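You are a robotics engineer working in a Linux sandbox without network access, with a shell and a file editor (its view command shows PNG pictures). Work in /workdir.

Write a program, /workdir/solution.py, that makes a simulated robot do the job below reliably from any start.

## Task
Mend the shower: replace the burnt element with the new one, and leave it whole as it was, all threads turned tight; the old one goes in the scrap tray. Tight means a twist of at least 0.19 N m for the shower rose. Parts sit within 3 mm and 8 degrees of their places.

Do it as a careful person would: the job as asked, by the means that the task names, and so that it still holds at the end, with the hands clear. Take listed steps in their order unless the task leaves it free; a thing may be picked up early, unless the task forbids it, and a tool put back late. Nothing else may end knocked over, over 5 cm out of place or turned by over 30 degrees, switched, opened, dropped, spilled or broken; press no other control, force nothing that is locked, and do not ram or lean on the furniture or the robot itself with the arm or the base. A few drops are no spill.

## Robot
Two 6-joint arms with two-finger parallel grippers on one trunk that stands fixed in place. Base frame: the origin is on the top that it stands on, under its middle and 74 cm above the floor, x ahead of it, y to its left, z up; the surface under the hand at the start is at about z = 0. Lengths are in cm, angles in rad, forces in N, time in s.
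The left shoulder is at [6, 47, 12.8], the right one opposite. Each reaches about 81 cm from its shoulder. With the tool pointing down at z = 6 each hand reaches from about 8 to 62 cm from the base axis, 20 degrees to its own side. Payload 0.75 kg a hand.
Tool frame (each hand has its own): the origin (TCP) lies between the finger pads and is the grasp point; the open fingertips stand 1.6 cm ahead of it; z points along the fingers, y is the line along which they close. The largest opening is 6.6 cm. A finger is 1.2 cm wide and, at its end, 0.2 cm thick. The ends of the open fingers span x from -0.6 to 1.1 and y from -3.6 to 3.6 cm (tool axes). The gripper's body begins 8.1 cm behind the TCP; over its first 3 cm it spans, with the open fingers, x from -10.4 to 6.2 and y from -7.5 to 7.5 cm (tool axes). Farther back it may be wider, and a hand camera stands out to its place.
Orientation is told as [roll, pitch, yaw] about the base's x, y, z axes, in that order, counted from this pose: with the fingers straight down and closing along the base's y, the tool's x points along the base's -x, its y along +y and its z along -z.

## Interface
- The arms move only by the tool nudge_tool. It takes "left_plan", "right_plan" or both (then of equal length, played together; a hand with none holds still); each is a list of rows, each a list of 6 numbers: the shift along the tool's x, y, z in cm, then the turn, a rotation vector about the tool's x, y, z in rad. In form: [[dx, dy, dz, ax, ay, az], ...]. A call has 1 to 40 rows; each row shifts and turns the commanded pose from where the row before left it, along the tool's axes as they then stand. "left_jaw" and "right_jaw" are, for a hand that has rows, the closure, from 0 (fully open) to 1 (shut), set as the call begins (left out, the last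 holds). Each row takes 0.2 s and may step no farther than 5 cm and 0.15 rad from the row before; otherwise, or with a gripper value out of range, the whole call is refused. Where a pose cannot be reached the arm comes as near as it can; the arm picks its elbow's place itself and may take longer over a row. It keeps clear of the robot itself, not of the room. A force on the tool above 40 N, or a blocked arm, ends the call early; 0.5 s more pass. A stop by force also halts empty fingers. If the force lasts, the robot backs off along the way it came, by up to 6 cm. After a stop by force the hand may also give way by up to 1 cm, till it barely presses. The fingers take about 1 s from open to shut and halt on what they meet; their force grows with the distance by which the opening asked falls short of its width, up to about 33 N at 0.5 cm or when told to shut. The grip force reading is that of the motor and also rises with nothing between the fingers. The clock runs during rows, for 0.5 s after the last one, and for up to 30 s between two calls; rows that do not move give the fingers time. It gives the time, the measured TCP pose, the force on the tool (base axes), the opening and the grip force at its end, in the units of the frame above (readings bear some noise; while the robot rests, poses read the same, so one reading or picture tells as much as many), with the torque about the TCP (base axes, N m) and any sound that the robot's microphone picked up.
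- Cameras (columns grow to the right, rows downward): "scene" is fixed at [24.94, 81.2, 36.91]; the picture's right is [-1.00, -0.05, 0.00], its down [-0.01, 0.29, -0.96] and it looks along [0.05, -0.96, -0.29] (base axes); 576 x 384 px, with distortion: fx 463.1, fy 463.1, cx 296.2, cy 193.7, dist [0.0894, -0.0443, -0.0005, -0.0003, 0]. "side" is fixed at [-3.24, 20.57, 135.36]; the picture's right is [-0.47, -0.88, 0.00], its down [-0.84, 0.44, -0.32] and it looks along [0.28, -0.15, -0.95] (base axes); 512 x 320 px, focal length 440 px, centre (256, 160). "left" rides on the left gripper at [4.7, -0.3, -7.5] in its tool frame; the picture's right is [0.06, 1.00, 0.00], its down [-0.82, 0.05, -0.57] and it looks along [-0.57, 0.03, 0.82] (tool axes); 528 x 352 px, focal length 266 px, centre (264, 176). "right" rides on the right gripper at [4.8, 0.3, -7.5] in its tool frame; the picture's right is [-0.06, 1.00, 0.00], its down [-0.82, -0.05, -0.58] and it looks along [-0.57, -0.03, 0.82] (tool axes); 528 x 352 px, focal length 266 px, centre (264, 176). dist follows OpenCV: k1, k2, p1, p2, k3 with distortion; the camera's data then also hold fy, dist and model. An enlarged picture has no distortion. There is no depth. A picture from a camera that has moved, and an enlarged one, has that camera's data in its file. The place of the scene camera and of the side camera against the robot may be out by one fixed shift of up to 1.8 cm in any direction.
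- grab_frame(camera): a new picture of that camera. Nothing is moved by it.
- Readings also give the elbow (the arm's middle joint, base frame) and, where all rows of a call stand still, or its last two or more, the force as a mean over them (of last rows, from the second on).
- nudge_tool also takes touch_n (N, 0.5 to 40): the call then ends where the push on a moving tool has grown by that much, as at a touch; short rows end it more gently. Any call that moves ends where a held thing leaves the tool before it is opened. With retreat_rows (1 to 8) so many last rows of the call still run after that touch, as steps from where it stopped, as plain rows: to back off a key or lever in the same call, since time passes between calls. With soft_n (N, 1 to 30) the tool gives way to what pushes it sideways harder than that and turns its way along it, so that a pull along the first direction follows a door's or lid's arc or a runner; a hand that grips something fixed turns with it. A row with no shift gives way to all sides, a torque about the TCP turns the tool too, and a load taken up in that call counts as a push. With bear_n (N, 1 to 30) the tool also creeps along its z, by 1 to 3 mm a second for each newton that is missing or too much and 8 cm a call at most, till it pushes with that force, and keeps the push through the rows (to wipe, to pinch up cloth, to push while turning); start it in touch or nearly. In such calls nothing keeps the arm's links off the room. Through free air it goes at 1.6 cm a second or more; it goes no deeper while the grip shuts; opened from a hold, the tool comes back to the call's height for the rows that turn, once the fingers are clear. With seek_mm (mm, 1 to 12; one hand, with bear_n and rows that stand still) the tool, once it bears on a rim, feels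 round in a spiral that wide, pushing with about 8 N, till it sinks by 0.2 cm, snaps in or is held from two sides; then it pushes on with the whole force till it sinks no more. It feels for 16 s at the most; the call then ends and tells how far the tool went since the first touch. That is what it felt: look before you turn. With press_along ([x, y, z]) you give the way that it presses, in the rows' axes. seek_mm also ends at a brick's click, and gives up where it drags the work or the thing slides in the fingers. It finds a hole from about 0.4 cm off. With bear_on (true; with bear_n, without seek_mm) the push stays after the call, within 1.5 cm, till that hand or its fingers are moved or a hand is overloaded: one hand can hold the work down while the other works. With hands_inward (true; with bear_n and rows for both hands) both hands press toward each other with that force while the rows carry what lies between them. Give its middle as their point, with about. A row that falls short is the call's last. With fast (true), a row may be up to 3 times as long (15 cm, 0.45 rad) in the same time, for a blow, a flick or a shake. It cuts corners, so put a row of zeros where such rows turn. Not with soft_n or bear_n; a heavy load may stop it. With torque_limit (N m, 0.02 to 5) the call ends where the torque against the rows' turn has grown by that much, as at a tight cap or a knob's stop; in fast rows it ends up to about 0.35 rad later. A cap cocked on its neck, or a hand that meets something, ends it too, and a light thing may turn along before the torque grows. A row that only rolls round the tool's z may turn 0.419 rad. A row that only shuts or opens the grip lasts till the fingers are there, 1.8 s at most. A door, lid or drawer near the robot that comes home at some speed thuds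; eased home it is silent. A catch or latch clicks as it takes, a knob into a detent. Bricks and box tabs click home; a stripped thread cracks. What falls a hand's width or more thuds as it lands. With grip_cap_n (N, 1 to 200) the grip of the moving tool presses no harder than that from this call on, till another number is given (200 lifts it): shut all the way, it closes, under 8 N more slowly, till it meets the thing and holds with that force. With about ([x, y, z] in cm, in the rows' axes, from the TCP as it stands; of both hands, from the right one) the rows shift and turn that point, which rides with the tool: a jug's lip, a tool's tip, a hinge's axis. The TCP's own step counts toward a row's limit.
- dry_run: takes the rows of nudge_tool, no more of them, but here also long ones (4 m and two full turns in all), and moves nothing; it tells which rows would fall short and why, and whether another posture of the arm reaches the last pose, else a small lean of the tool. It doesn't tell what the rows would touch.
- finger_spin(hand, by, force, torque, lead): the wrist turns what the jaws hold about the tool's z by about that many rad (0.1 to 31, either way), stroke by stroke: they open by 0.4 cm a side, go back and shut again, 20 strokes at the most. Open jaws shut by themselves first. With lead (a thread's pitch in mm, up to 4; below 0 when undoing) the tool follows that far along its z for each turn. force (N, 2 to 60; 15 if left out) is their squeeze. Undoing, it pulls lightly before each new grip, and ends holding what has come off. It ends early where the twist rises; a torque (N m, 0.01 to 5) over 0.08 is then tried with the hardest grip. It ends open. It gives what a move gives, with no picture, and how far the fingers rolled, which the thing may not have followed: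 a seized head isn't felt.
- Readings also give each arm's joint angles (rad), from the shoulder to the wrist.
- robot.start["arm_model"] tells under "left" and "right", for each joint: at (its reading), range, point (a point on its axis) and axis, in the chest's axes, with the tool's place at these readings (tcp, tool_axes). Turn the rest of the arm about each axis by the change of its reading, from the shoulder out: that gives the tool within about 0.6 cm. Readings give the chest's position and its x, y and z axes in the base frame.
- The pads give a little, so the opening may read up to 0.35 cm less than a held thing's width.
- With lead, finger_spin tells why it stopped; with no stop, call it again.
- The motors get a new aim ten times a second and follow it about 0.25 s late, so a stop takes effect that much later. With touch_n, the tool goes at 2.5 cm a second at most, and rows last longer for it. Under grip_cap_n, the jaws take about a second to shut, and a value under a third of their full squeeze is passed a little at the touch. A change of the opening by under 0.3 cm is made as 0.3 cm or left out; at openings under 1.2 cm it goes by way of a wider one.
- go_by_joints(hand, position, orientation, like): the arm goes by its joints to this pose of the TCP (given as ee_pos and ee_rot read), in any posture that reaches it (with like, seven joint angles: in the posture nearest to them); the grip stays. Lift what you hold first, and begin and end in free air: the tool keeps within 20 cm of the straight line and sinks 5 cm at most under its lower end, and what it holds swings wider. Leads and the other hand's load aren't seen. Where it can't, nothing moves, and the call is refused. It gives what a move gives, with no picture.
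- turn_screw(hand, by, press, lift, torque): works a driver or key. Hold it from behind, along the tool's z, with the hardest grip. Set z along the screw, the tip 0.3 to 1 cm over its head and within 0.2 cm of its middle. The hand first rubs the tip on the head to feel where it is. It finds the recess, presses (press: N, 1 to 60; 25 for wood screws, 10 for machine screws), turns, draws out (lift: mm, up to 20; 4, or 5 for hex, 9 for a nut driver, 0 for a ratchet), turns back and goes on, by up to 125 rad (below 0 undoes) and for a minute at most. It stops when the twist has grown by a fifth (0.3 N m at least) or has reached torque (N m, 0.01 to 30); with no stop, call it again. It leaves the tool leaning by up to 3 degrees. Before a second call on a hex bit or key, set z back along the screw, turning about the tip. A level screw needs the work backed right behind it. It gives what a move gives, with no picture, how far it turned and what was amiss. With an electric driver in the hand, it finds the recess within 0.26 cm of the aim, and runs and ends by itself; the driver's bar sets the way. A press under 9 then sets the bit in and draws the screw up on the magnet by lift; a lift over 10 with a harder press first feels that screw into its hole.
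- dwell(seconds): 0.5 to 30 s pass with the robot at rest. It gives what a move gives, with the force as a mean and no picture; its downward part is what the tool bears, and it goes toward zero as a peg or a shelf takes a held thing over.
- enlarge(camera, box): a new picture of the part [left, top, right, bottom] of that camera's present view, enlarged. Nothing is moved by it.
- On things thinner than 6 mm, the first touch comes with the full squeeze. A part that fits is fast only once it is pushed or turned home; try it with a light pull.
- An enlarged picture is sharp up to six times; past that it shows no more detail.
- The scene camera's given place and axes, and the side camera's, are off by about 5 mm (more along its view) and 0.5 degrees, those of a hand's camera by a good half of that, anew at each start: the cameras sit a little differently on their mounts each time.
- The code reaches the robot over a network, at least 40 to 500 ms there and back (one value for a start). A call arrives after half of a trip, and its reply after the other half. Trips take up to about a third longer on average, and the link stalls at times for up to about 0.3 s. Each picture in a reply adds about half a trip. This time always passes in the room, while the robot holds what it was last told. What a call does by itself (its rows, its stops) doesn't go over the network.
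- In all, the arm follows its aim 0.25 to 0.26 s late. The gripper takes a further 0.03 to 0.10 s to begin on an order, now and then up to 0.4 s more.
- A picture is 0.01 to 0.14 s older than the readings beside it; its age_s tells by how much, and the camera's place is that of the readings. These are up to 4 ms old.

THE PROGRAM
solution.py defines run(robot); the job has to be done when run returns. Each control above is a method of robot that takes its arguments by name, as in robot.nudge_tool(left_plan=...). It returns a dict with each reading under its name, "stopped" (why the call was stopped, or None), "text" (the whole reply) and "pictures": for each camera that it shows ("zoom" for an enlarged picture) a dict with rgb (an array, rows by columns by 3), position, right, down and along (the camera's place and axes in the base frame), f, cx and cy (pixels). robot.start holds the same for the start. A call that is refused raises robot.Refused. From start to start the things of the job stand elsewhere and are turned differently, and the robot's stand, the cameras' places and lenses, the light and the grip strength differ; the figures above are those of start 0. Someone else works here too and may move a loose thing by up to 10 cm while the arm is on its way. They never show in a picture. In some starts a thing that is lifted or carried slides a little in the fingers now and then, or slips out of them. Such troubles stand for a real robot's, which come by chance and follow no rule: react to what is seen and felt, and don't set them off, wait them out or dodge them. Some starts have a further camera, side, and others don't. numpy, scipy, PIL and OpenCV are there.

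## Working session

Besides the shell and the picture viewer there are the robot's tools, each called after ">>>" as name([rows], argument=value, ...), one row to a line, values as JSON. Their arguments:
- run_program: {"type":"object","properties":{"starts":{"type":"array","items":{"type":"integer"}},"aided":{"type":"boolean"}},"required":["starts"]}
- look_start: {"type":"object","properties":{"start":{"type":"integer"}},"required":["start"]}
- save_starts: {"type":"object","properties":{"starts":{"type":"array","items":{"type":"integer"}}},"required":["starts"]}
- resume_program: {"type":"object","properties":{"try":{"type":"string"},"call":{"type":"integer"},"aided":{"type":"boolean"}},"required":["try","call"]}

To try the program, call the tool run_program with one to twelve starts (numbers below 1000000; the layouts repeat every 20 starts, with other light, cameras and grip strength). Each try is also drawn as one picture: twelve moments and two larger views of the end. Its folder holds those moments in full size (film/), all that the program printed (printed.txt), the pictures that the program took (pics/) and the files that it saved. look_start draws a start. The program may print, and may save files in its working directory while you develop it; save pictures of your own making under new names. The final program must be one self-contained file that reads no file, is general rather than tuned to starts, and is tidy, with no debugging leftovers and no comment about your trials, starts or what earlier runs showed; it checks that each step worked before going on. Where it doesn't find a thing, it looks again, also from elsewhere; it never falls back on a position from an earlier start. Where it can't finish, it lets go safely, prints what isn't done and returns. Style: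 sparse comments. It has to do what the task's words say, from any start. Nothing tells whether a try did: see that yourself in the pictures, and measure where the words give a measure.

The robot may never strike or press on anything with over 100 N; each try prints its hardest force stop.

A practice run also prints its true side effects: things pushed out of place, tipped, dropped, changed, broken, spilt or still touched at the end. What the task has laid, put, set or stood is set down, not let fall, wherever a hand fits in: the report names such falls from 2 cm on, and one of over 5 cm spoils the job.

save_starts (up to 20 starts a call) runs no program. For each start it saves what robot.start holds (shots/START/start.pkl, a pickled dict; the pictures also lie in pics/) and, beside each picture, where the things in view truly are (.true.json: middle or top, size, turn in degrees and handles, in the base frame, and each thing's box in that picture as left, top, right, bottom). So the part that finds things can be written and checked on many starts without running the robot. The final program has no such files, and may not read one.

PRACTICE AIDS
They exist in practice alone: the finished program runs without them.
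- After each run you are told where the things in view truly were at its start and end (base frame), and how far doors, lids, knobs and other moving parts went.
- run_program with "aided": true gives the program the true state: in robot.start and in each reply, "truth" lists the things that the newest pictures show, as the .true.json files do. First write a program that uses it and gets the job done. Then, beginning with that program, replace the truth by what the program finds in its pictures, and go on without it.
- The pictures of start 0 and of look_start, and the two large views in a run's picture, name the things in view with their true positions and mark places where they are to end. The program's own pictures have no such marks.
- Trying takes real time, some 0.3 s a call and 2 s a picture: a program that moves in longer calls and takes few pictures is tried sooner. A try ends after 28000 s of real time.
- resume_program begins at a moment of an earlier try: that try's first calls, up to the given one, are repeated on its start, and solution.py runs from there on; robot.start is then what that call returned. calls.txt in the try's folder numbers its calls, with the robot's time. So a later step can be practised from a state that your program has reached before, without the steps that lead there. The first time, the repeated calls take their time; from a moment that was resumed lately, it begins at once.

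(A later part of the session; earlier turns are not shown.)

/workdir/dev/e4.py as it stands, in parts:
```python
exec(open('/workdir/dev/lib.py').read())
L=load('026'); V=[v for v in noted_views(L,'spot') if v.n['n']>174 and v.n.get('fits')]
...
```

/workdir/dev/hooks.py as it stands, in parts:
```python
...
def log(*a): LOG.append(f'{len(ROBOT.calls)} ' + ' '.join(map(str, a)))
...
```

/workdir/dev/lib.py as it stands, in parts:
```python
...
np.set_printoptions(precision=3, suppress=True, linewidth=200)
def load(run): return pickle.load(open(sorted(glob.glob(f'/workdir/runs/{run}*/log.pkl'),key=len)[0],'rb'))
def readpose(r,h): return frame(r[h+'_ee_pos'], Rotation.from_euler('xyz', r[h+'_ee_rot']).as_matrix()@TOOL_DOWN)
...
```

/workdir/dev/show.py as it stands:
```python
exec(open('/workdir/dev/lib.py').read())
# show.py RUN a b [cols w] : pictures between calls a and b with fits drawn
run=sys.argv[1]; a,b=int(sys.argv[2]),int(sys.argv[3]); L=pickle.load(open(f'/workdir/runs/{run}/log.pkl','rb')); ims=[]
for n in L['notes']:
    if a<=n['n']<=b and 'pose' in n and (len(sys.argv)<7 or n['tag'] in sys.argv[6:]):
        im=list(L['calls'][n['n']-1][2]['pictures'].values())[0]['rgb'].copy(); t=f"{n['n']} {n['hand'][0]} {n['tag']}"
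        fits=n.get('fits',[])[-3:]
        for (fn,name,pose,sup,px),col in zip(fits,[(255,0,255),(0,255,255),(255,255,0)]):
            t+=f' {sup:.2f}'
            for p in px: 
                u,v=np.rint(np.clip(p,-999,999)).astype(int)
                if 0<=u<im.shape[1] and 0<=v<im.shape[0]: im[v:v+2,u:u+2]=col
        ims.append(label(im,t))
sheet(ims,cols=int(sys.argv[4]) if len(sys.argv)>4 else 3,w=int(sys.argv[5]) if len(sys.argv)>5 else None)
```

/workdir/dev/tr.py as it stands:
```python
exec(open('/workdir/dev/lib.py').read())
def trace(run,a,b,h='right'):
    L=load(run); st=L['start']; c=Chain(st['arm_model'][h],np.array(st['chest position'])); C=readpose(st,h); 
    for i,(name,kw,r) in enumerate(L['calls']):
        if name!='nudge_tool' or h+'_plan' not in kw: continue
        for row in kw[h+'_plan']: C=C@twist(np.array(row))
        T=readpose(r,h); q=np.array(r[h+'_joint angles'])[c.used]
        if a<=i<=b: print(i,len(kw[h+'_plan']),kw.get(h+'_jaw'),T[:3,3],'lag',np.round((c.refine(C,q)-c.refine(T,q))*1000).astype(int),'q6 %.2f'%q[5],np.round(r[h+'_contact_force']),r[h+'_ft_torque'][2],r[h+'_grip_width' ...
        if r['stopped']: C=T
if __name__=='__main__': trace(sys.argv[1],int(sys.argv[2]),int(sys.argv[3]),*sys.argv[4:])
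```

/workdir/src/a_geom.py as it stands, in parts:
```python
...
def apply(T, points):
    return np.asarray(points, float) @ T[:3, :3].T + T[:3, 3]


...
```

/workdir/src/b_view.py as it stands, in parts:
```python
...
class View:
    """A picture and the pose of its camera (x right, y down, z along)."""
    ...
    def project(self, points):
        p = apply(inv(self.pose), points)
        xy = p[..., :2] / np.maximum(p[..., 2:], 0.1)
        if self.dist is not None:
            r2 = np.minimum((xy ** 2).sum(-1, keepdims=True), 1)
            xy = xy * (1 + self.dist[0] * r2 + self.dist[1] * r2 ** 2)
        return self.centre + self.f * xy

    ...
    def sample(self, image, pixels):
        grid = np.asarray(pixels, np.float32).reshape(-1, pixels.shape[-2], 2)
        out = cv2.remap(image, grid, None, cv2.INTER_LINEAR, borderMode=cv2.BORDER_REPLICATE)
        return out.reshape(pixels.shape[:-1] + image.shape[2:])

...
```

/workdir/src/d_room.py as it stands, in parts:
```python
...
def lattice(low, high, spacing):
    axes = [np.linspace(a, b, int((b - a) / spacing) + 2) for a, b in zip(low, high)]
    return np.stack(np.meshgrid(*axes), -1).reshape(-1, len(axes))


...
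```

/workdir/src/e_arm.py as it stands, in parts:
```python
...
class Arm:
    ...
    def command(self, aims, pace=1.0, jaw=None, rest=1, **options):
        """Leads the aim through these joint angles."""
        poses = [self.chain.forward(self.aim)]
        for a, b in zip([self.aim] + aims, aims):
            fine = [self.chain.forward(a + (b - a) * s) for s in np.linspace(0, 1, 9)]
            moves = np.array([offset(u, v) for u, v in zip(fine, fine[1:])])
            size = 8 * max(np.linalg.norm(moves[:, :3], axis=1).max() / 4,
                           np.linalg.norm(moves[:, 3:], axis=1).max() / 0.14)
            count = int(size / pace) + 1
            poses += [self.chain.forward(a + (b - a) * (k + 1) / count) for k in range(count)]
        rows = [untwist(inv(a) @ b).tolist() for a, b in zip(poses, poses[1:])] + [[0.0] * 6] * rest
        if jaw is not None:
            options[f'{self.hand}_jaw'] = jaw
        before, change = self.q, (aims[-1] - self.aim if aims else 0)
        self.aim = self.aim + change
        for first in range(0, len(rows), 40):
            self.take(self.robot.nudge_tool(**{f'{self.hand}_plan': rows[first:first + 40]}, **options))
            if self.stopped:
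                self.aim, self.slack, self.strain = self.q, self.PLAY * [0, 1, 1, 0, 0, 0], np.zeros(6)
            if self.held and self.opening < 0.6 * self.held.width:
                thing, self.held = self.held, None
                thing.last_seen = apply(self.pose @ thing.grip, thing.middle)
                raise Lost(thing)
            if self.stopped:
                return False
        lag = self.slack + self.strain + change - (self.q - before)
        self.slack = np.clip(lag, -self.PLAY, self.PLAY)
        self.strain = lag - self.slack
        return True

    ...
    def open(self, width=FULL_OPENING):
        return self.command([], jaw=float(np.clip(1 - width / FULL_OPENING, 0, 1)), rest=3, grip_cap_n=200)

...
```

```bash
cd /workdir; awk '$1>=175 && $1<=250' runs/029_start15/trace.txt | cut -c1-150; echo -------; awk '$1>=135 && $1<=300' runs/029_start29/trace.txt | cut -c1-170; python dev/show.py 029_start15 228 244 3 520
```

```text
180 > let_go left 
186 > check_tray left
186 > inspect scrap tray   
188 spot scrap tray sup 0.98 n 99 at [36.93 17.92 -0.02] off 
189 < inspect 1.0 
189 > fit_new
189 > find new element
189 > inspect new element  
191 spot new element sup 0.15 n 104 at [48.76 10.3   0.81] off 
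193 spot new element sup 0.18 n 98 at [49.95 10.21  0.36] off 
193 < inspect 0.0 
193 > inspect new element  
195 spot new element sup 0.42 n 113 at [36.49  2.88  0.98] off 
197 spot new element sup 0.41 n 106 at [36.36  6.36  1.5 ] off 
197 < inspect 0.0 
197 > inspect new element  
200 spot new element sup 0.38 n 115 at [36.52  0.94  0.88] off 
202 spot new element sup 0.40 n 113 at [36.39  0.81  1.51] off 
202 < inspect 0.0 
202 > inspect new element  
205 spot new element sup 0.45 n 112 at [39.32 56.21  1.02] off 
207 spot new element sup 0.49 n 107 at [35.59 56.16  0.72] off 
207 < inspect 0.0 
207 > inspect new element  
210 spot new element sup 0.37 n 115 at [36.11  1.01  0.86] off 
212 spot new element sup 0.41 n 114 at [37.05  0.8  -0.12] off 
212 < inspect 0.0 
212 > sweep 
229 > inspect new element  
231 spot new element sup 0.78 n 113 at [53.37 12.44  1.01] off 
232 < inspect 1.0 
232 > pick_lying right new element 
232 > relay new element right 
232 > take left new element  
234 spot new element sup 0.77 n 87 at [53.34 12.77  1.11] off [-0.028  0.327  0.093 -0.04  -0.026  0.002]
234 > free_hands
234 > regain new element
234 > find new element
234 > inspect new element  
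236 spot new element sup 0.81 n 114 at [53.45 12.4   0.97] off 
237 < inspect 1.0 
237 > fit_new
237 > pick_lying right new element 
237 > relay new element right 
237 > take left new element  
239 spot new element sup 0.81 n 88 at [53.35 12.75  1.08] off [-0.092  0.346  0.114 -0.059 -0.013 -0.007]
239 > free_hands
239 > regain new element
239 > find new element
239 > inspect new element  
241 spot new element sup 0.80 n 114 at [53.42 12.4   1.  ] off 
242 < inspect 1.0 
242 > fit_new
242 > pick_lying right new element 
242 > relay new element right 
242 > take left new element  
244 spot new element sup 0.79 n 87 at [53.36 12.74  1.12] off [-0.069  0.344  0.116 -0.058 -0.016 -0.006]
244 > free_hands
244 > regain new element
244 > find new element
244 > inspect new element  
246 spot new element sup 0.79 n 113 at [53.43 12.41  0.97] off 
247 < inspect 1.0 
247 > fit_new
247 > pick_lying right new element 
247 > relay new element right 
247 > take left new element  
249 spot new element sup 0.77 n 92 at [53.34 12.75  1.12] off [-0.092  0.337  0.15  -0.063 -0.02  -0.005]
249 > free_hands
249 > regain new element
249 > find new element
249 > inspect new element  
-------
137 spot scrap tray sup 0.90 n 110 at [36.24 18.27 -0.29] off 
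138 < inspect 1.0 
140 see_shower  sup 0.93 n 190 at [ 35.96 -14.78   0.02] off [-0.001 -0.075  0.021  0.004  0.005  0.001]
140 > take left burnt element  
142 see_shower  sup 0.88 n 110 at [ 35.96 -14.73   0.01] off [ 0.001 -0.018  0.005 -0.     0.     0.005]
150 !! left  pop [-9.7 20.2 -0.5] 1.73
150 > pull_out left 
150 > pull left 
152 < pull 1.0 
156 > check_grip left
157 check_grip burnt element sup 0.79 n 73 at [ 35.9  -14.66  12.75] off [-0.083  0.156  0.071  0.008  0.001 -0.018]
157 < check_grip 1.0 [ 2.471 -0.011  1.744 -1.21  -1.986  0.573]
157 > check_tray left
157 > inspect scrap tray   
159 spot scrap tray sup 0.88 n 42 at [36.21 18.31 -0.15] off 
161 spot scrap tray sup 0.68 n 41 at [36.22 17.56  0.1 ] off 
161 < inspect 0.0 
161 > find scrap tray
161 > inspect scrap tray  
163 spot scrap tray sup 0.90 n 30 at [36.24 18.32 -0.34] off 
165 spot scrap tray sup 0.76 n 37 at [36.28 19.49 -0.55] off 
165 < inspect 0.0 
165 > sweep 
182 > inspect scrap tray  
185 spot scrap tray sup 0.86 n 29 at [36.19 18.3  -0.12] off 
187 spot scrap tray sup 0.67 n 36 at [36.25 18.72  0.16] off 
187 < inspect 0.0 
187 > inspect scrap tray  
189 spot scrap tray sup 0.42 n 33 at [36.33  5.49 -1.  ] off 
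191 spot scrap tray sup 0.12 n 49 at [38.45  4.85 -1.49] off 
191 < inspect 0.0 
191 > inspect scrap tray  
193 spot scrap tray sup 0.87 n 39 at [36.13 18.47 -1.19] off 
195 spot scrap tray sup 0.91 n 32 at [36.02 17.75 -1.08] off 
195 < inspect 0.0 
195 > inspect scrap tray  
197 spot scrap tray sup 0.94 n 33 at [36.45 18.68  0.37] off 
199 spot scrap tray sup 0.62 n 34 at [36.32 21.26  0.12] off 
199 < inspect 0.0 
199 > sweep 
216 > inspect scrap tray  
219 spot scrap tray sup 0.93 n 29 at [36.16 18.31 -0.23] off 
221 spot scrap tray sup 0.72 n 39 at [36.22 18.99 -0.49] off 
221 < inspect 0.0 
221 > inspect scrap tray  
223 spot scrap tray sup 0.44 n 34 at [36.53  5.5  -1.01] off 
225 spot scrap tray sup 0.09 n 46 at [38.71  4.53 -1.62] off 
225 < inspect 0.0 
225 > inspect scrap tray  
228 spot scrap tray sup 0.29 n 107 at [ 34.72 -23.58   0.71] off 
230 spot scrap tray sup 0.20 n 110 at [ 32.1  -25.24   0.72] off 
230 < inspect 0.0 
230 > inspect scrap tray  
232 spot scrap tray sup 0.58 n 104 at [ 36.53 -17.39   1.51] off 
234 spot scrap tray sup 0.61 n 104 at [ 40.63 -17.37   1.91] off 
235 < inspect 1.0 
235 > check_grip left
236 check_grip burnt element sup 0.82 n 72 at [16.18 33.96 20.53] off [-0.024  0.026  0.016  0.006 -0.005  0.01 ]
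236 < check_grip 1.0 [ 2.506 -0.013  1.727 -1.223 -1.977  0.577]
236 > free_hands
236 > park left
236 > set_down left 
245 > free_hands
245 > park left
245 > set_down left 
248 > let_go left 
254 > scrap_burnt
254 > pick_lying left burnt element 
254 > take left burnt element  
257 spot burnt element sup 0.71 n 105 at [17.63 14.14  1.56] off [-0.123 -0.183 -0.137  0.238 -0.062  0.002]
271 > check_grip left
272 check_grip burnt element sup 0.71 n 105 at [17.82 14.16  5.46] off [ 0.058  0.017 -0.246 -0.003 -0.077 -0.013]
272 < check_grip 1.0 [ 2.373  0.064  1.461 -1.176 -1.465  0.974]
272 > check_tray left
272 > inspect scrap tray   
274 spot scrap tray sup 0.43 n 69 at [ 42.01 -16.71   0.11] off 
276 spot scrap tray sup 0.29 n 77 at [ 40.22 -17.17  -0.94] off 
276 < inspect 0.0 
276 > find scrap tray
276 > inspect scrap tray  
279 spot scrap tray sup 0.38 n 110 at [ 36.87 -15.52   0.28] off [ 0.907 -0.81  -0.218 -0.001  0.     0.   ]
279 spot scrap tray sup 0.58 n 105 at [ 36.69 -15.82   9.28] off 
279 spot scrap tray sup 0.61 n 105 at [ 34.84 -15.19   8.05] off 
279 spot scrap tray sup 0.60 n 101 at [ 35.76 -15.2    7.85] off 
280 < inspect 1.0 
280 > check_grip left
281 check_grip burnt element sup 0.68 n 105 at [16.02 34.39 20.35] off [-0.002  0.005  0.014 -0.    -0.002 -0.002]
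281 < check_grip 1.0 [ 2.378  0.065  1.446 -1.176 -1.468  0.975]
281 > free_hands
281 > park left
281 > set_down left 
286 > let_go left 
292 > scrap_burnt
292 > pick_lying left burnt element 
292 > relay burnt element left 
292 > take right burnt element  
295 > free_hands
295 > scrap_burnt
295 > pick_lying left burnt element 
295 > relay burnt element left 
295 > take right burnt element  
298 > free_hands
298 > scrap_burnt
298 > pick_lying left burnt element 
298 > relay burnt element left 
298 > take right burnt element  
```

View /workdir/pics/m.png

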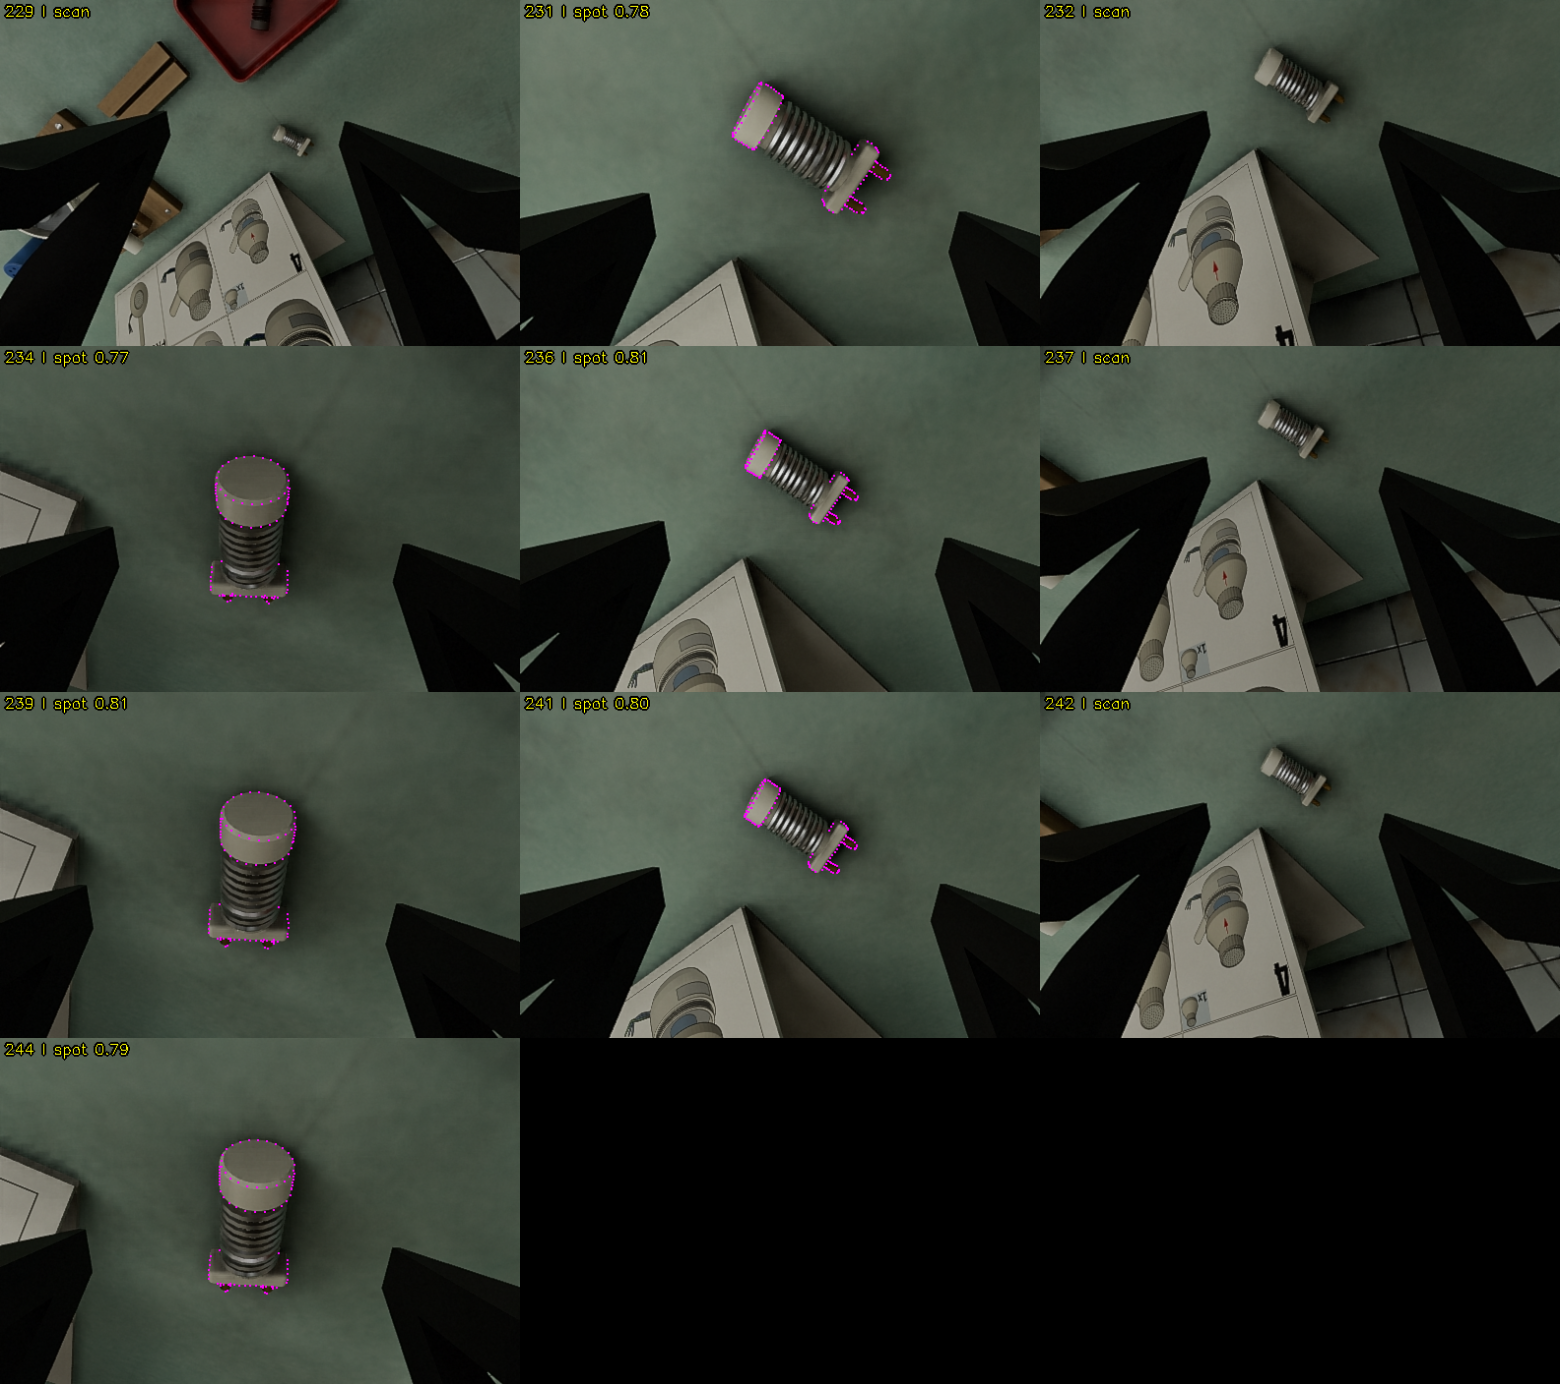

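```bash
cd /workdir && python dev/tr.py 029_start29 286 300 | cut -c1-330; python dev/tr.py 029_start29 236 295 left | cut -c1-230 | tail -42; python dev/show.py 029_start29 135 166 3 520 spot
```

```text
292 12 None [ 31.75 -10.49  23.03] lag [ 317  134  372    6 -527 -649] q6 -0.23 [3. 2. 7.] -0.04 6.59  
293 9 None [ 31.74 -10.47  22.89] lag [ -1870 -12076   3424    311   9935  -3858] q6 -0.23 [2. 2. 6.] -0.06 6.59  
294 9 None [ 31.73 -10.47  22.86] lag [  542  -427  2229    23 -1760 -2142] q6 -0.23 [1. 1. 5.] -0.05 6.59  
295 9 None [ 31.7  -10.46  22.77] lag [   29 -1610  4893   157 -3237  2715] q6 -0.23 [ 1. -1.  4.] -0.06 6.59  
296 9 None [ 31.7  -10.45  22.75] lag [ -228  3363 -3591    28   293  1075] q6 -0.23 [-0.  0.  4.] -0.04 6.59  
297 9 None [ 31.7  -10.45  22.73] lag [ -147  2818 -1349  -106 -1407   -69] q6 -0.23 [-0. -2.  4.] -0.07 6.59  
298 9 None [ 31.7  -10.46  22.69] lag [   338  12700 -20537  -3370   7342  -4453] q6 -0.23 [-1. -1.  3.] -0.06 6.59  
299 9 None [ 31.7  -10.45  22.67] lag [  1695 -12987  36743  12478 -23966  11625] q6 -0.23 [-2. -2.  3.] -0.05 6.59  
300 9 None [ 31.7  -10.45  22.66] lag [-3036 -3485 10222   -45 -7532 -6288] q6 -0.23 [-1. -1.  3.] -0.05 6.59  
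241 3 None [14.75  6.77  1.78] lag [ -2  -1 -13  12   9  -2] q6 0.36 [-8. 20.  1.] 0.08 1.73  
242 4 None [15.48  6.08  3.26] lag [-3 -7 -8 14  6 -4] q6 0.37 [-8. 19.  0.] 0.08 1.73  
243 4 None [15.9   5.54  3.79] lag [ -3  -3 -10  18   9  -4] q6 0.37 [-9. 22. -0.] 0.04 1.73  
244 4 None [16.36  4.91  5.17] lag [ -4 -10  -1  18   1  -4] q6 0.38 [-1.  4.  2.] -0.13 1.73  
245 7 None [19.86 11.1   2.18] lag [ -2 -40   7  13   2 -11] q6 0.25 [  9. -19.  -5.] 0.01 1.73  
246 4 None [19.96 11.15  1.53] lag [ 0 -6  5 11  2 -7] q6 0.23 [ 2. -6.  5.] 0.02 1.73  
247 3 None [19.96 11.15  1.52] lag [  4   6  15   8 -24  -5] q6 0.23 [  7. -13.  18.] 0.0 1.73  
248 3 0.49545454545454537 [20.11 11.25  1.54] lag [  8   6  15  11 -26  -3] q6 0.23 [0. 2. 0.] -0.06 3.32  
249 3 None [20.54 10.56  1.68] lag [-1 -5 -1 14  1 -3] q6 0.23 [-9. 18.  2.] 0.05 3.32  
250 4 None [20.81 10.19  3.05] lag [ -4  -5 -11  17  11  -4] q6 0.23 [-9. 16. -1.] 0.01 3.32  
251 4 None [21.46  9.58  3.98] lag [-4 -2 -4 13  6 -3] q6 0.23 [-10.  18.   1.] 0.04 3.32  
252 4 None [21.83  8.99  4.83] lag [-4 -5 -2 16  3 -3] q6 0.24 [-11.  19.   1.] -0.03 3.32  
253 3 0.0 [21.84  8.98  4.83] lag [-4 -5 -1 16  2 -3] q6 0.24 [-1.  2. -1.] 0.02 6.59  
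255 4 None [20.59 10.39  6.65] lag [  1 -36   5  14  -2  -6] q6 0.27 [  9. -17.  -1.] -0.02 6.59  
257 3 0.48484848484848486 [20.59 10.44  6.66] lag [  2 -31  -2  13   5  -5] q6 0.27 [  8. -17.  -1.] -0.05 3.4  
258 3 None [20.32 10.39  5.78] lag [ 2 -4 12 17 -8 -2] q6 0.27 [ 2. -3.  6.] -0.12 3.4  
259 4 None [20.08 10.68  4.35] lag [ 2 -1  7 16 -1 -2] q6 0.28 [ 2. -4.  6.] -0.07 3.4  
260 3 None [19.83 10.94  3.55] lag [ 1  1  3 17 -1 -7] q6 0.28 [ 2. -2.  7.] -0.05 3.4  
261 3 None [19.76 11.12  2.66] lag [ -1  -2   5  18  -1 -12] q6 0.28 [-1.  1.  5.] 0.01 3.4  
262 3 None [19.65 11.26  2.02] lag [-1  0  4 17  1 -9] q6 0.27 [-1. -0.  4.] -0.06 3.4  
263 3 None [19.65 11.29  1.99] lag [-1 -3 -7 15  4 -1] q6 0.27 [-6. 14.  0.] 0.03 3.4  
264 3 None [19.71 11.2   2.15] lag [ -1 -32  -6  15   3  -4] q6 0.28 [-1. -2. -6.] -0.1 3.4  
265 6 1.0 [19.72 11.16  2.19] lag [ -2 -32  -5  16   2  -5] q6 0.28 [ 2. -3.  0.] -0.04 1.78  
266 3 None [19.7  11.2   2.73] lag [ -2 -36 -10  14  10   0] q6 0.28 [ -2.   2. -10.] 0.08 1.78  
267 3 None [19.75 11.2   3.88] lag [  0 -35  -9  13   6  -5] q6 0.29 [-2.  2. -9.] 0.07 1.78  
268 3 None [19.68 11.24  4.61] lag [ -1 -36 -10  18   6 -13] q6 0.29 [-0.  2. -8.] 0.12 1.78  
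269 3 None [19.62 11.2   5.48] lag [ -3 -34 -11  17   8 -12] q6 0.28 [  0.   0. -10.] 0.06 1.78  
270 3 None [19.76 11.18  6.3 ] lag [ -3 -37  -7  14   4  -6] q6 0.29 [ 0.  1. -9.] 0.02 1.78  
272 10 None [35.56 -8.   19.99] lag [ -8 -13  11  15 -13   0] q6 0.02 [-14.  25. -10.] 0.0 1.78  
274 7 None [42.99 -4.06 16.71] lag [ -7 -56  31  23 -17 -10] q6 -0.87 [ 25. -25.   6.] -0.12 1.78  
276 14 None [17.61 31.76 22.12] lag [-11 -11   2  13   8  -8] q6 0.05 [ 7. -8.  5.] -0.04 1.78  
281 17 None [19.88 -3.73  5.25] lag [  1  -2 -15  19   6  -2] q6 0.41 [-8. 27. -3.] -0.01 1.78  
282 3 None [19.82 -3.8   4.51] lag [ 1  3 -7 20  5 -2] q6 0.41 [ 3. -5.  6.] -0.05 1.78  
283 3 None [19.85 -3.94  3.57] lag [ 3  2 -8 20  3 -1] q6 0.41 [ 1. -2.  4.] -0.09 1.78  
284 3 None [19.72 -3.98  2.51] lag [ 5 -5  2 17 -2 -1] q6 0.41 [0. 0. 5.] -0.03 1.78  
285 3 None [19.73 -4.07  2.33] lag [  7   6   7  12 -12  -1] q6 0.41 [-3. 16. 10.] -0.02 1.78  
286 3 0.4878787878787879 [19.73 -4.06  2.18] lag [ 6  6  1 13 -4 -1] q6 0.41 [  5. -15.   2.] -0.02 3.4  
287 3 None [19.82 -4.23  2.7 ] lag [ 0 -7 -6 16  3 -2] q6 0.41 [-6. 23. -2.] 0.02 3.4  
288 4 None [19.85 -4.5   4.21] lag [ -2 -34   1  18  -4  -2] q6 0.41 [-4. 13. -6.] 0.0 3.4  
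289 4 None [20.1  -4.69  5.76] lag [ -4 -37   3  14  -6   0] q6 0.41 [-5. 12. -6.] 0.04 3.4  
290 4 None [20.23 -4.84  6.72] lag [ -5 -11   2  20  -4   0] q6 0.41 [-10.  30.  -4.] 0.01 3.4  
291 3 0.0 [20.27 -4.84  6.72] lag [ -4 -13   5  20  -7   0] q6 0.41 [-4. 12. -1.] 0.03 6.59  
```

View /workdir/pics/m.png

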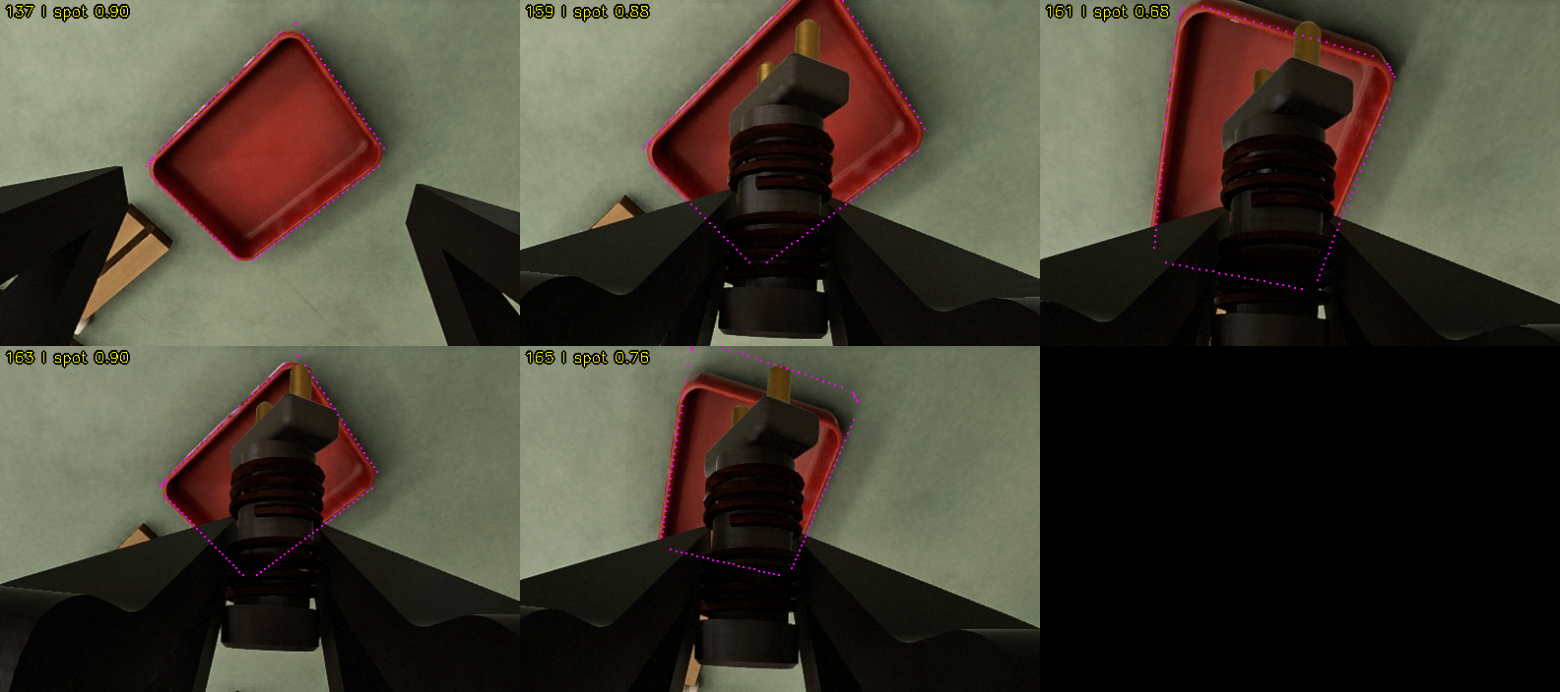

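```bash
cd /workdir && cat > /tmp/d1.py <<'E'
exec(open('/workdir/dev/lib.py').read())
L=load('029_start29')
for i in (292,293): print(i,L['calls'][i][2]['text'][:420],'\n',[k for k in L['calls'][i][2]])
import collections
C=collections.Counter()
for d in sorted(glob.glob('/workdir/runs/02[89]*')):
    L=pickle.load(open(d+'/log.pkl','rb'))
    for name,kw,r in L['calls']:
        if name=='nudge_tool': C[re.sub(r'[-\d.]+','N',r['text'].split('time:')[0])[:230]]+=1
for k,v in C.most_common(): print(v,repr(k))
E
python /tmp/d1.py
```

```text
292 time: 462.0
left_ee_pos: [20.28, -4.84, 6.7]
left_ee_rot: [-0.002, 0.189, -0.866]
left_contact_force: [-3.0, 10.2, 0.9]
left_ft_torque: [0.02, 0.05, 0.03]
left_grip_width: 6.59
left_gripper_force: 0.0
left_joint angles: [1.274, 0.899, 0.0, 0.688, 0.077, 1.728, 0.412]
left_elbow: [14.01, 21.0, 26.81]
right_ee_pos: [31.75, -10.49, 23.03]
right_ee_rot: [-0.068, 0.014, 1.209]
right_contact_force: [2.7, 2.4, 7.2]
right_ft 
 ['stopped', 'text', 'time', 'left_ee_pos', 'left_ee_rot', 'left_contact_force', 'left_ft_torque', 'left_grip_width', 'left_gripper_force', 'left_joint angles', 'left_elbow', 'right_ee_pos', 'right_ee_rot', 'right_contact_force', 'right_ft_torque', 'right_grip_width', 'right_gripper_force', 'right_joint angles', 'right_elbow', 'right hand out of reach, approached as far as the arm can', "right joints allow a turn about the tool's z of", 'chest position', 'chest axes', 'truth', 'pictures']
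293 time: 462.9
left_ee_pos: [20.29, -4.84, 6.69]
left_ee_rot: [-0.002, 0.189, -0.866]
left_contact_force: [-3.4, 10.2, -0.5]
left_ft_torque: [-0.04, 0.07, 0.01]
left_grip_width: 6.59
left_gripper_force: 0.1
left_joint angles: [1.274, 0.899, 0.0, 0.688, 0.077, 1.728, 0.412]
left_elbow: [14.01, 21.0, 26.81]
right_ee_pos: [31.74, -10.47, 22.89]
right_ee_rot: [-0.068, 0.015, 1.211]
right_contact_force: [2.0, 1.8, 6.3]
right 
 ['stopped', 'text', 'time', 'left_ee_pos', 'left_ee_rot', 'left_contact_force', 'left_ft_torque', 'left_grip_width', 'left_gripper_force', 'left_joint angles', 'left_elbow', 'right_ee_pos', 'right_ee_rot', 'right_contact_force', 'right_ft_torque', 'right_grip_width', 'right_gripper_force', 'right_joint angles', 'right_elbow', 'right hand out of reach, approached as far as the arm can', "right joints allow a turn about the tool's z of", 'chest position', 'chest axes', 'truth', 'pictures']
6693 ''
```

```bash
cd /workdir && cat > /tmp/d2.py <<'E'
exec(open('/workdir/dev/lib.py').read())
rows=[]
for d in sorted(glob.glob('/workdir/runs/02[789]*')):
    L=pickle.load(open(d+'/log.pkl','rb')); out={'new':[],'burnt':[]}
    for n in L['notes']:
        for fn,name,pose,sup,px in n.get('fits',[]):
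            if 'element' in name and sup>0.68 and fn in('spot','check_grip'):
                v=View(list(L['calls'][n['n']-1][2]['pictures'].values())[0],n['pose'])
                g=v.rgb.astype(np.float32).mean(-1)
                foot=np.median(v.sample(g,v.project(apply(pose,lattice((-0.3,-1.1,0.15),(0.3,1.1,0.45),0.3)))))
                coil=v.sample(g,v.project(apply(pose,lattice((-0.4,-.4,1.3),(0.4,.4,3.3),0.15))))
                cap=np.median(v.sample(g,v.project(apply(pose,lattice((-0.4,-.4,3.9),(0.4,.4,4.3),0.2)))))
                if fn=='spot' or 'burnt' in name and not out['burnt']:
                    out[name.split()[0]].append(f'{foot:.0f}/{cap:.0f}/{np.percentile(coil,85):.0f}/{np.median(g):.0f}')
    print(d[-11:],'N',' '.join(out['new'][:5]),' B',' '.join(out['burnt'][:4]))
E
python /tmp/d2.py
```

```text
/027_start1 N 183/207/219/107 178/172/206/95  B 19/16/12/117
027_start10 N 181/166/151/109 141/162/94/114 181/183/135/121 145/150/138/113  B 20/18/15/80
/027_start2 N 187/196/164/126 134/152/126/115 197/183/150/129 172/187/147/136  B 23/14/12/116
/027_start3 N 172/176/200/103 158/161/144/106  B 14/9/11/95
/027_start5 N 153/155/86/91  B 14/12/8/87
/027_start6 N 173/188/186/113 135/136/107/96 159/182/180/110 178/174/173/126  B 15/9/9/67
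/027_start7 N 141/166/178/89 153/124/189/94  B 11/8/6/56
/027_start8 N 169/112/146/100 127/163/109/90 175/134/153/100 166/160/170/104  B 14/9/6/93
028_start14 N 163/108/179/105 145/159/141/91  B 19/17/14/119
028_start16 N 200/185/124/100 137/148/114/57 189/174/146/136 174/178/136/155  B 22/13/13/111
028_start19 N 193/187/197/93 113/147/137/74 149/141/160/90 189/186/176/127  B 20/16/16/87
/028_start3 N 33/41/40/51 157/167/166/92 111/142/104/90 148/152/163/91 193/190/181/131  B 18/9/10/96
/028_start4 N 205/194/138/102 185/122/211/102 175/193/206/127 194/203/201/148  B 22/15/12/98
/028_start5 N 165/171/96/101 121/84/174/97 187/173/120/93 164/121/125/84 197/185/121/111  B 8/9/7/72
/028_start8 N 171/111/160/102 115/146/103/83 166/175/175/99 176/173/197/116  B 10/11/8/86
/028_start9 N 173/155/129/79 119/113/93/42 173/152/114/79 122/114/87/44 167/165/123/111  B 16/15/13/83
029_start11 N 163/162/152/99 125/137/93/96 169/180/119/119 131/136/114/108  B 26/20/16/113
029_start12 N 134/105/81/66 115/129/114/79 144/145/107/94 106/113/84/92  B 8/4/5/56
029_start13 N 221/213/140/133 146/168/111/119 166/164/139/119 134/141/109/117  B 30/25/21/123
029_start15 N 107/144/139/77 53/79/91/62 117/146/155/78 56/87/104/67 116/140/155/76  B 9/6/5/46
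029_start17 N 172/190/187/97 127/166/171/98 181/167/116/110 149/136/115/111  B 16/10/9/63
029_start18 N 184/186/134/112 161/167/158/121 207/182/138/130 179/181/160/118  B 15/10/8/84
029_start20 N 170/147/136/97 146/81/143/80 166/150/116/99 144/147/135/99  B 15/14/14/88
029_start24 N 193/172/137/96 177/173/117/85 177/181/188/115 208/205/189/145  B 22/14/15/81
029_start29 N   B 22/20/15/68 52/42/34/103
029_start36 N 183/163/117/82 159/118/112/78 188/168/125/114 159/147/116/118  B 17/15/10/80
029_start39 N 162/159/165/81 109/136/152/69 168/171/135/106 142/162/139/118  B 23/14/13/81
029_start45 N 152/158/92/88 100/78/141/78 151/106/170/88 148/166/129/98  B 10/11/7/91
```

```bash
cd /workdir && cat > /tmp/d1.py <<'E'
exec(open('/workdir/dev/lib.py').read())
import collections
C=collections.Counter()
for d in sorted(glob.glob('/workdir/runs/02[789]*')):
    L=pickle.load(open(d+'/log.pkl','rb'))
    for i,(name,kw,r) in enumerate(L['calls']):
        if name=='nudge_tool':
            for k in r:
                C[k]+=1
                if 'reach' in k and (i<294 or '29_start29' not in d): print(d[-10:],i,k,r[k])
print(C)
E
python /tmp/d1.py
```

```text
29_start29 292 right hand out of reach, approached as far as the arm can row 4 (row 4: the arm would meet the other arm; short by 1.6 cm and 0.07 rad)
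29_start29 293 right hand out of reach, approached as far as the arm can row 1 (row 1: the arm would meet the other arm; short by 2.8 cm and 0.122 rad)
Counter({'stopped': 9033, 'text': 9033, 'time': 9033, 'left_ee_pos': 9033, 'left_ee_rot': 9033, 'left_contact_force': 9033, 'left_ft_torque': 9033, 'left_grip_width': 9033, 'left_gripper_force': 9033, 'left_joint angles': 9033, 'left_elbow': 9033, 'right_ee_pos': 9033, 'right_ee_rot': 9033, 'right_contact_force': 9033, 'right_ft_torque': 9033, 'right_grip_width': 9033, 'right_gripper_force': 9033, 'right_joint angles': 9033, 'right_elbow': 9033, 'chest position': 9033, 'chest axes': 9033, 'truth': 9033, 'pictures': 9033, "right joints allow a turn about the tool's z of": 7571, 'left_mean force': 1531, 'right_mean force': 1531, "left joints allow a turn about the tool's z of": 1462, 'stops so far': 344, 'heard': 112, 'right hand out of reach, approached as far as the arm can': 21, 'stopped in row 32 (right hand)': 4, 'stopped in row 7 (right hand)': 3, 'stopped in row 5 (right hand)': 2, 'stopped in row 6 (right hand)': 2, 'stopped in row 15 (right hand)': 2, 'stopped in row 33 (right hand)': 2, 'stopped in row 16 (right hand)': 2, 'stopped in row 29 (right hand)': 1, 'stopped in row 28 (right hand)': 1, 'stopped in row 31 (right hand)': 1, 'stopped in row 1 (right hand)': 1, 'stopped in row 27 (right hand)': 1, 'stopped in row 34 (right hand)': 1, 'stopped in row 11 (right hand)': 1, 'stopped in row 8 (right hand)': 1, 'stopped in row 9 (right hand)': 1})
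```

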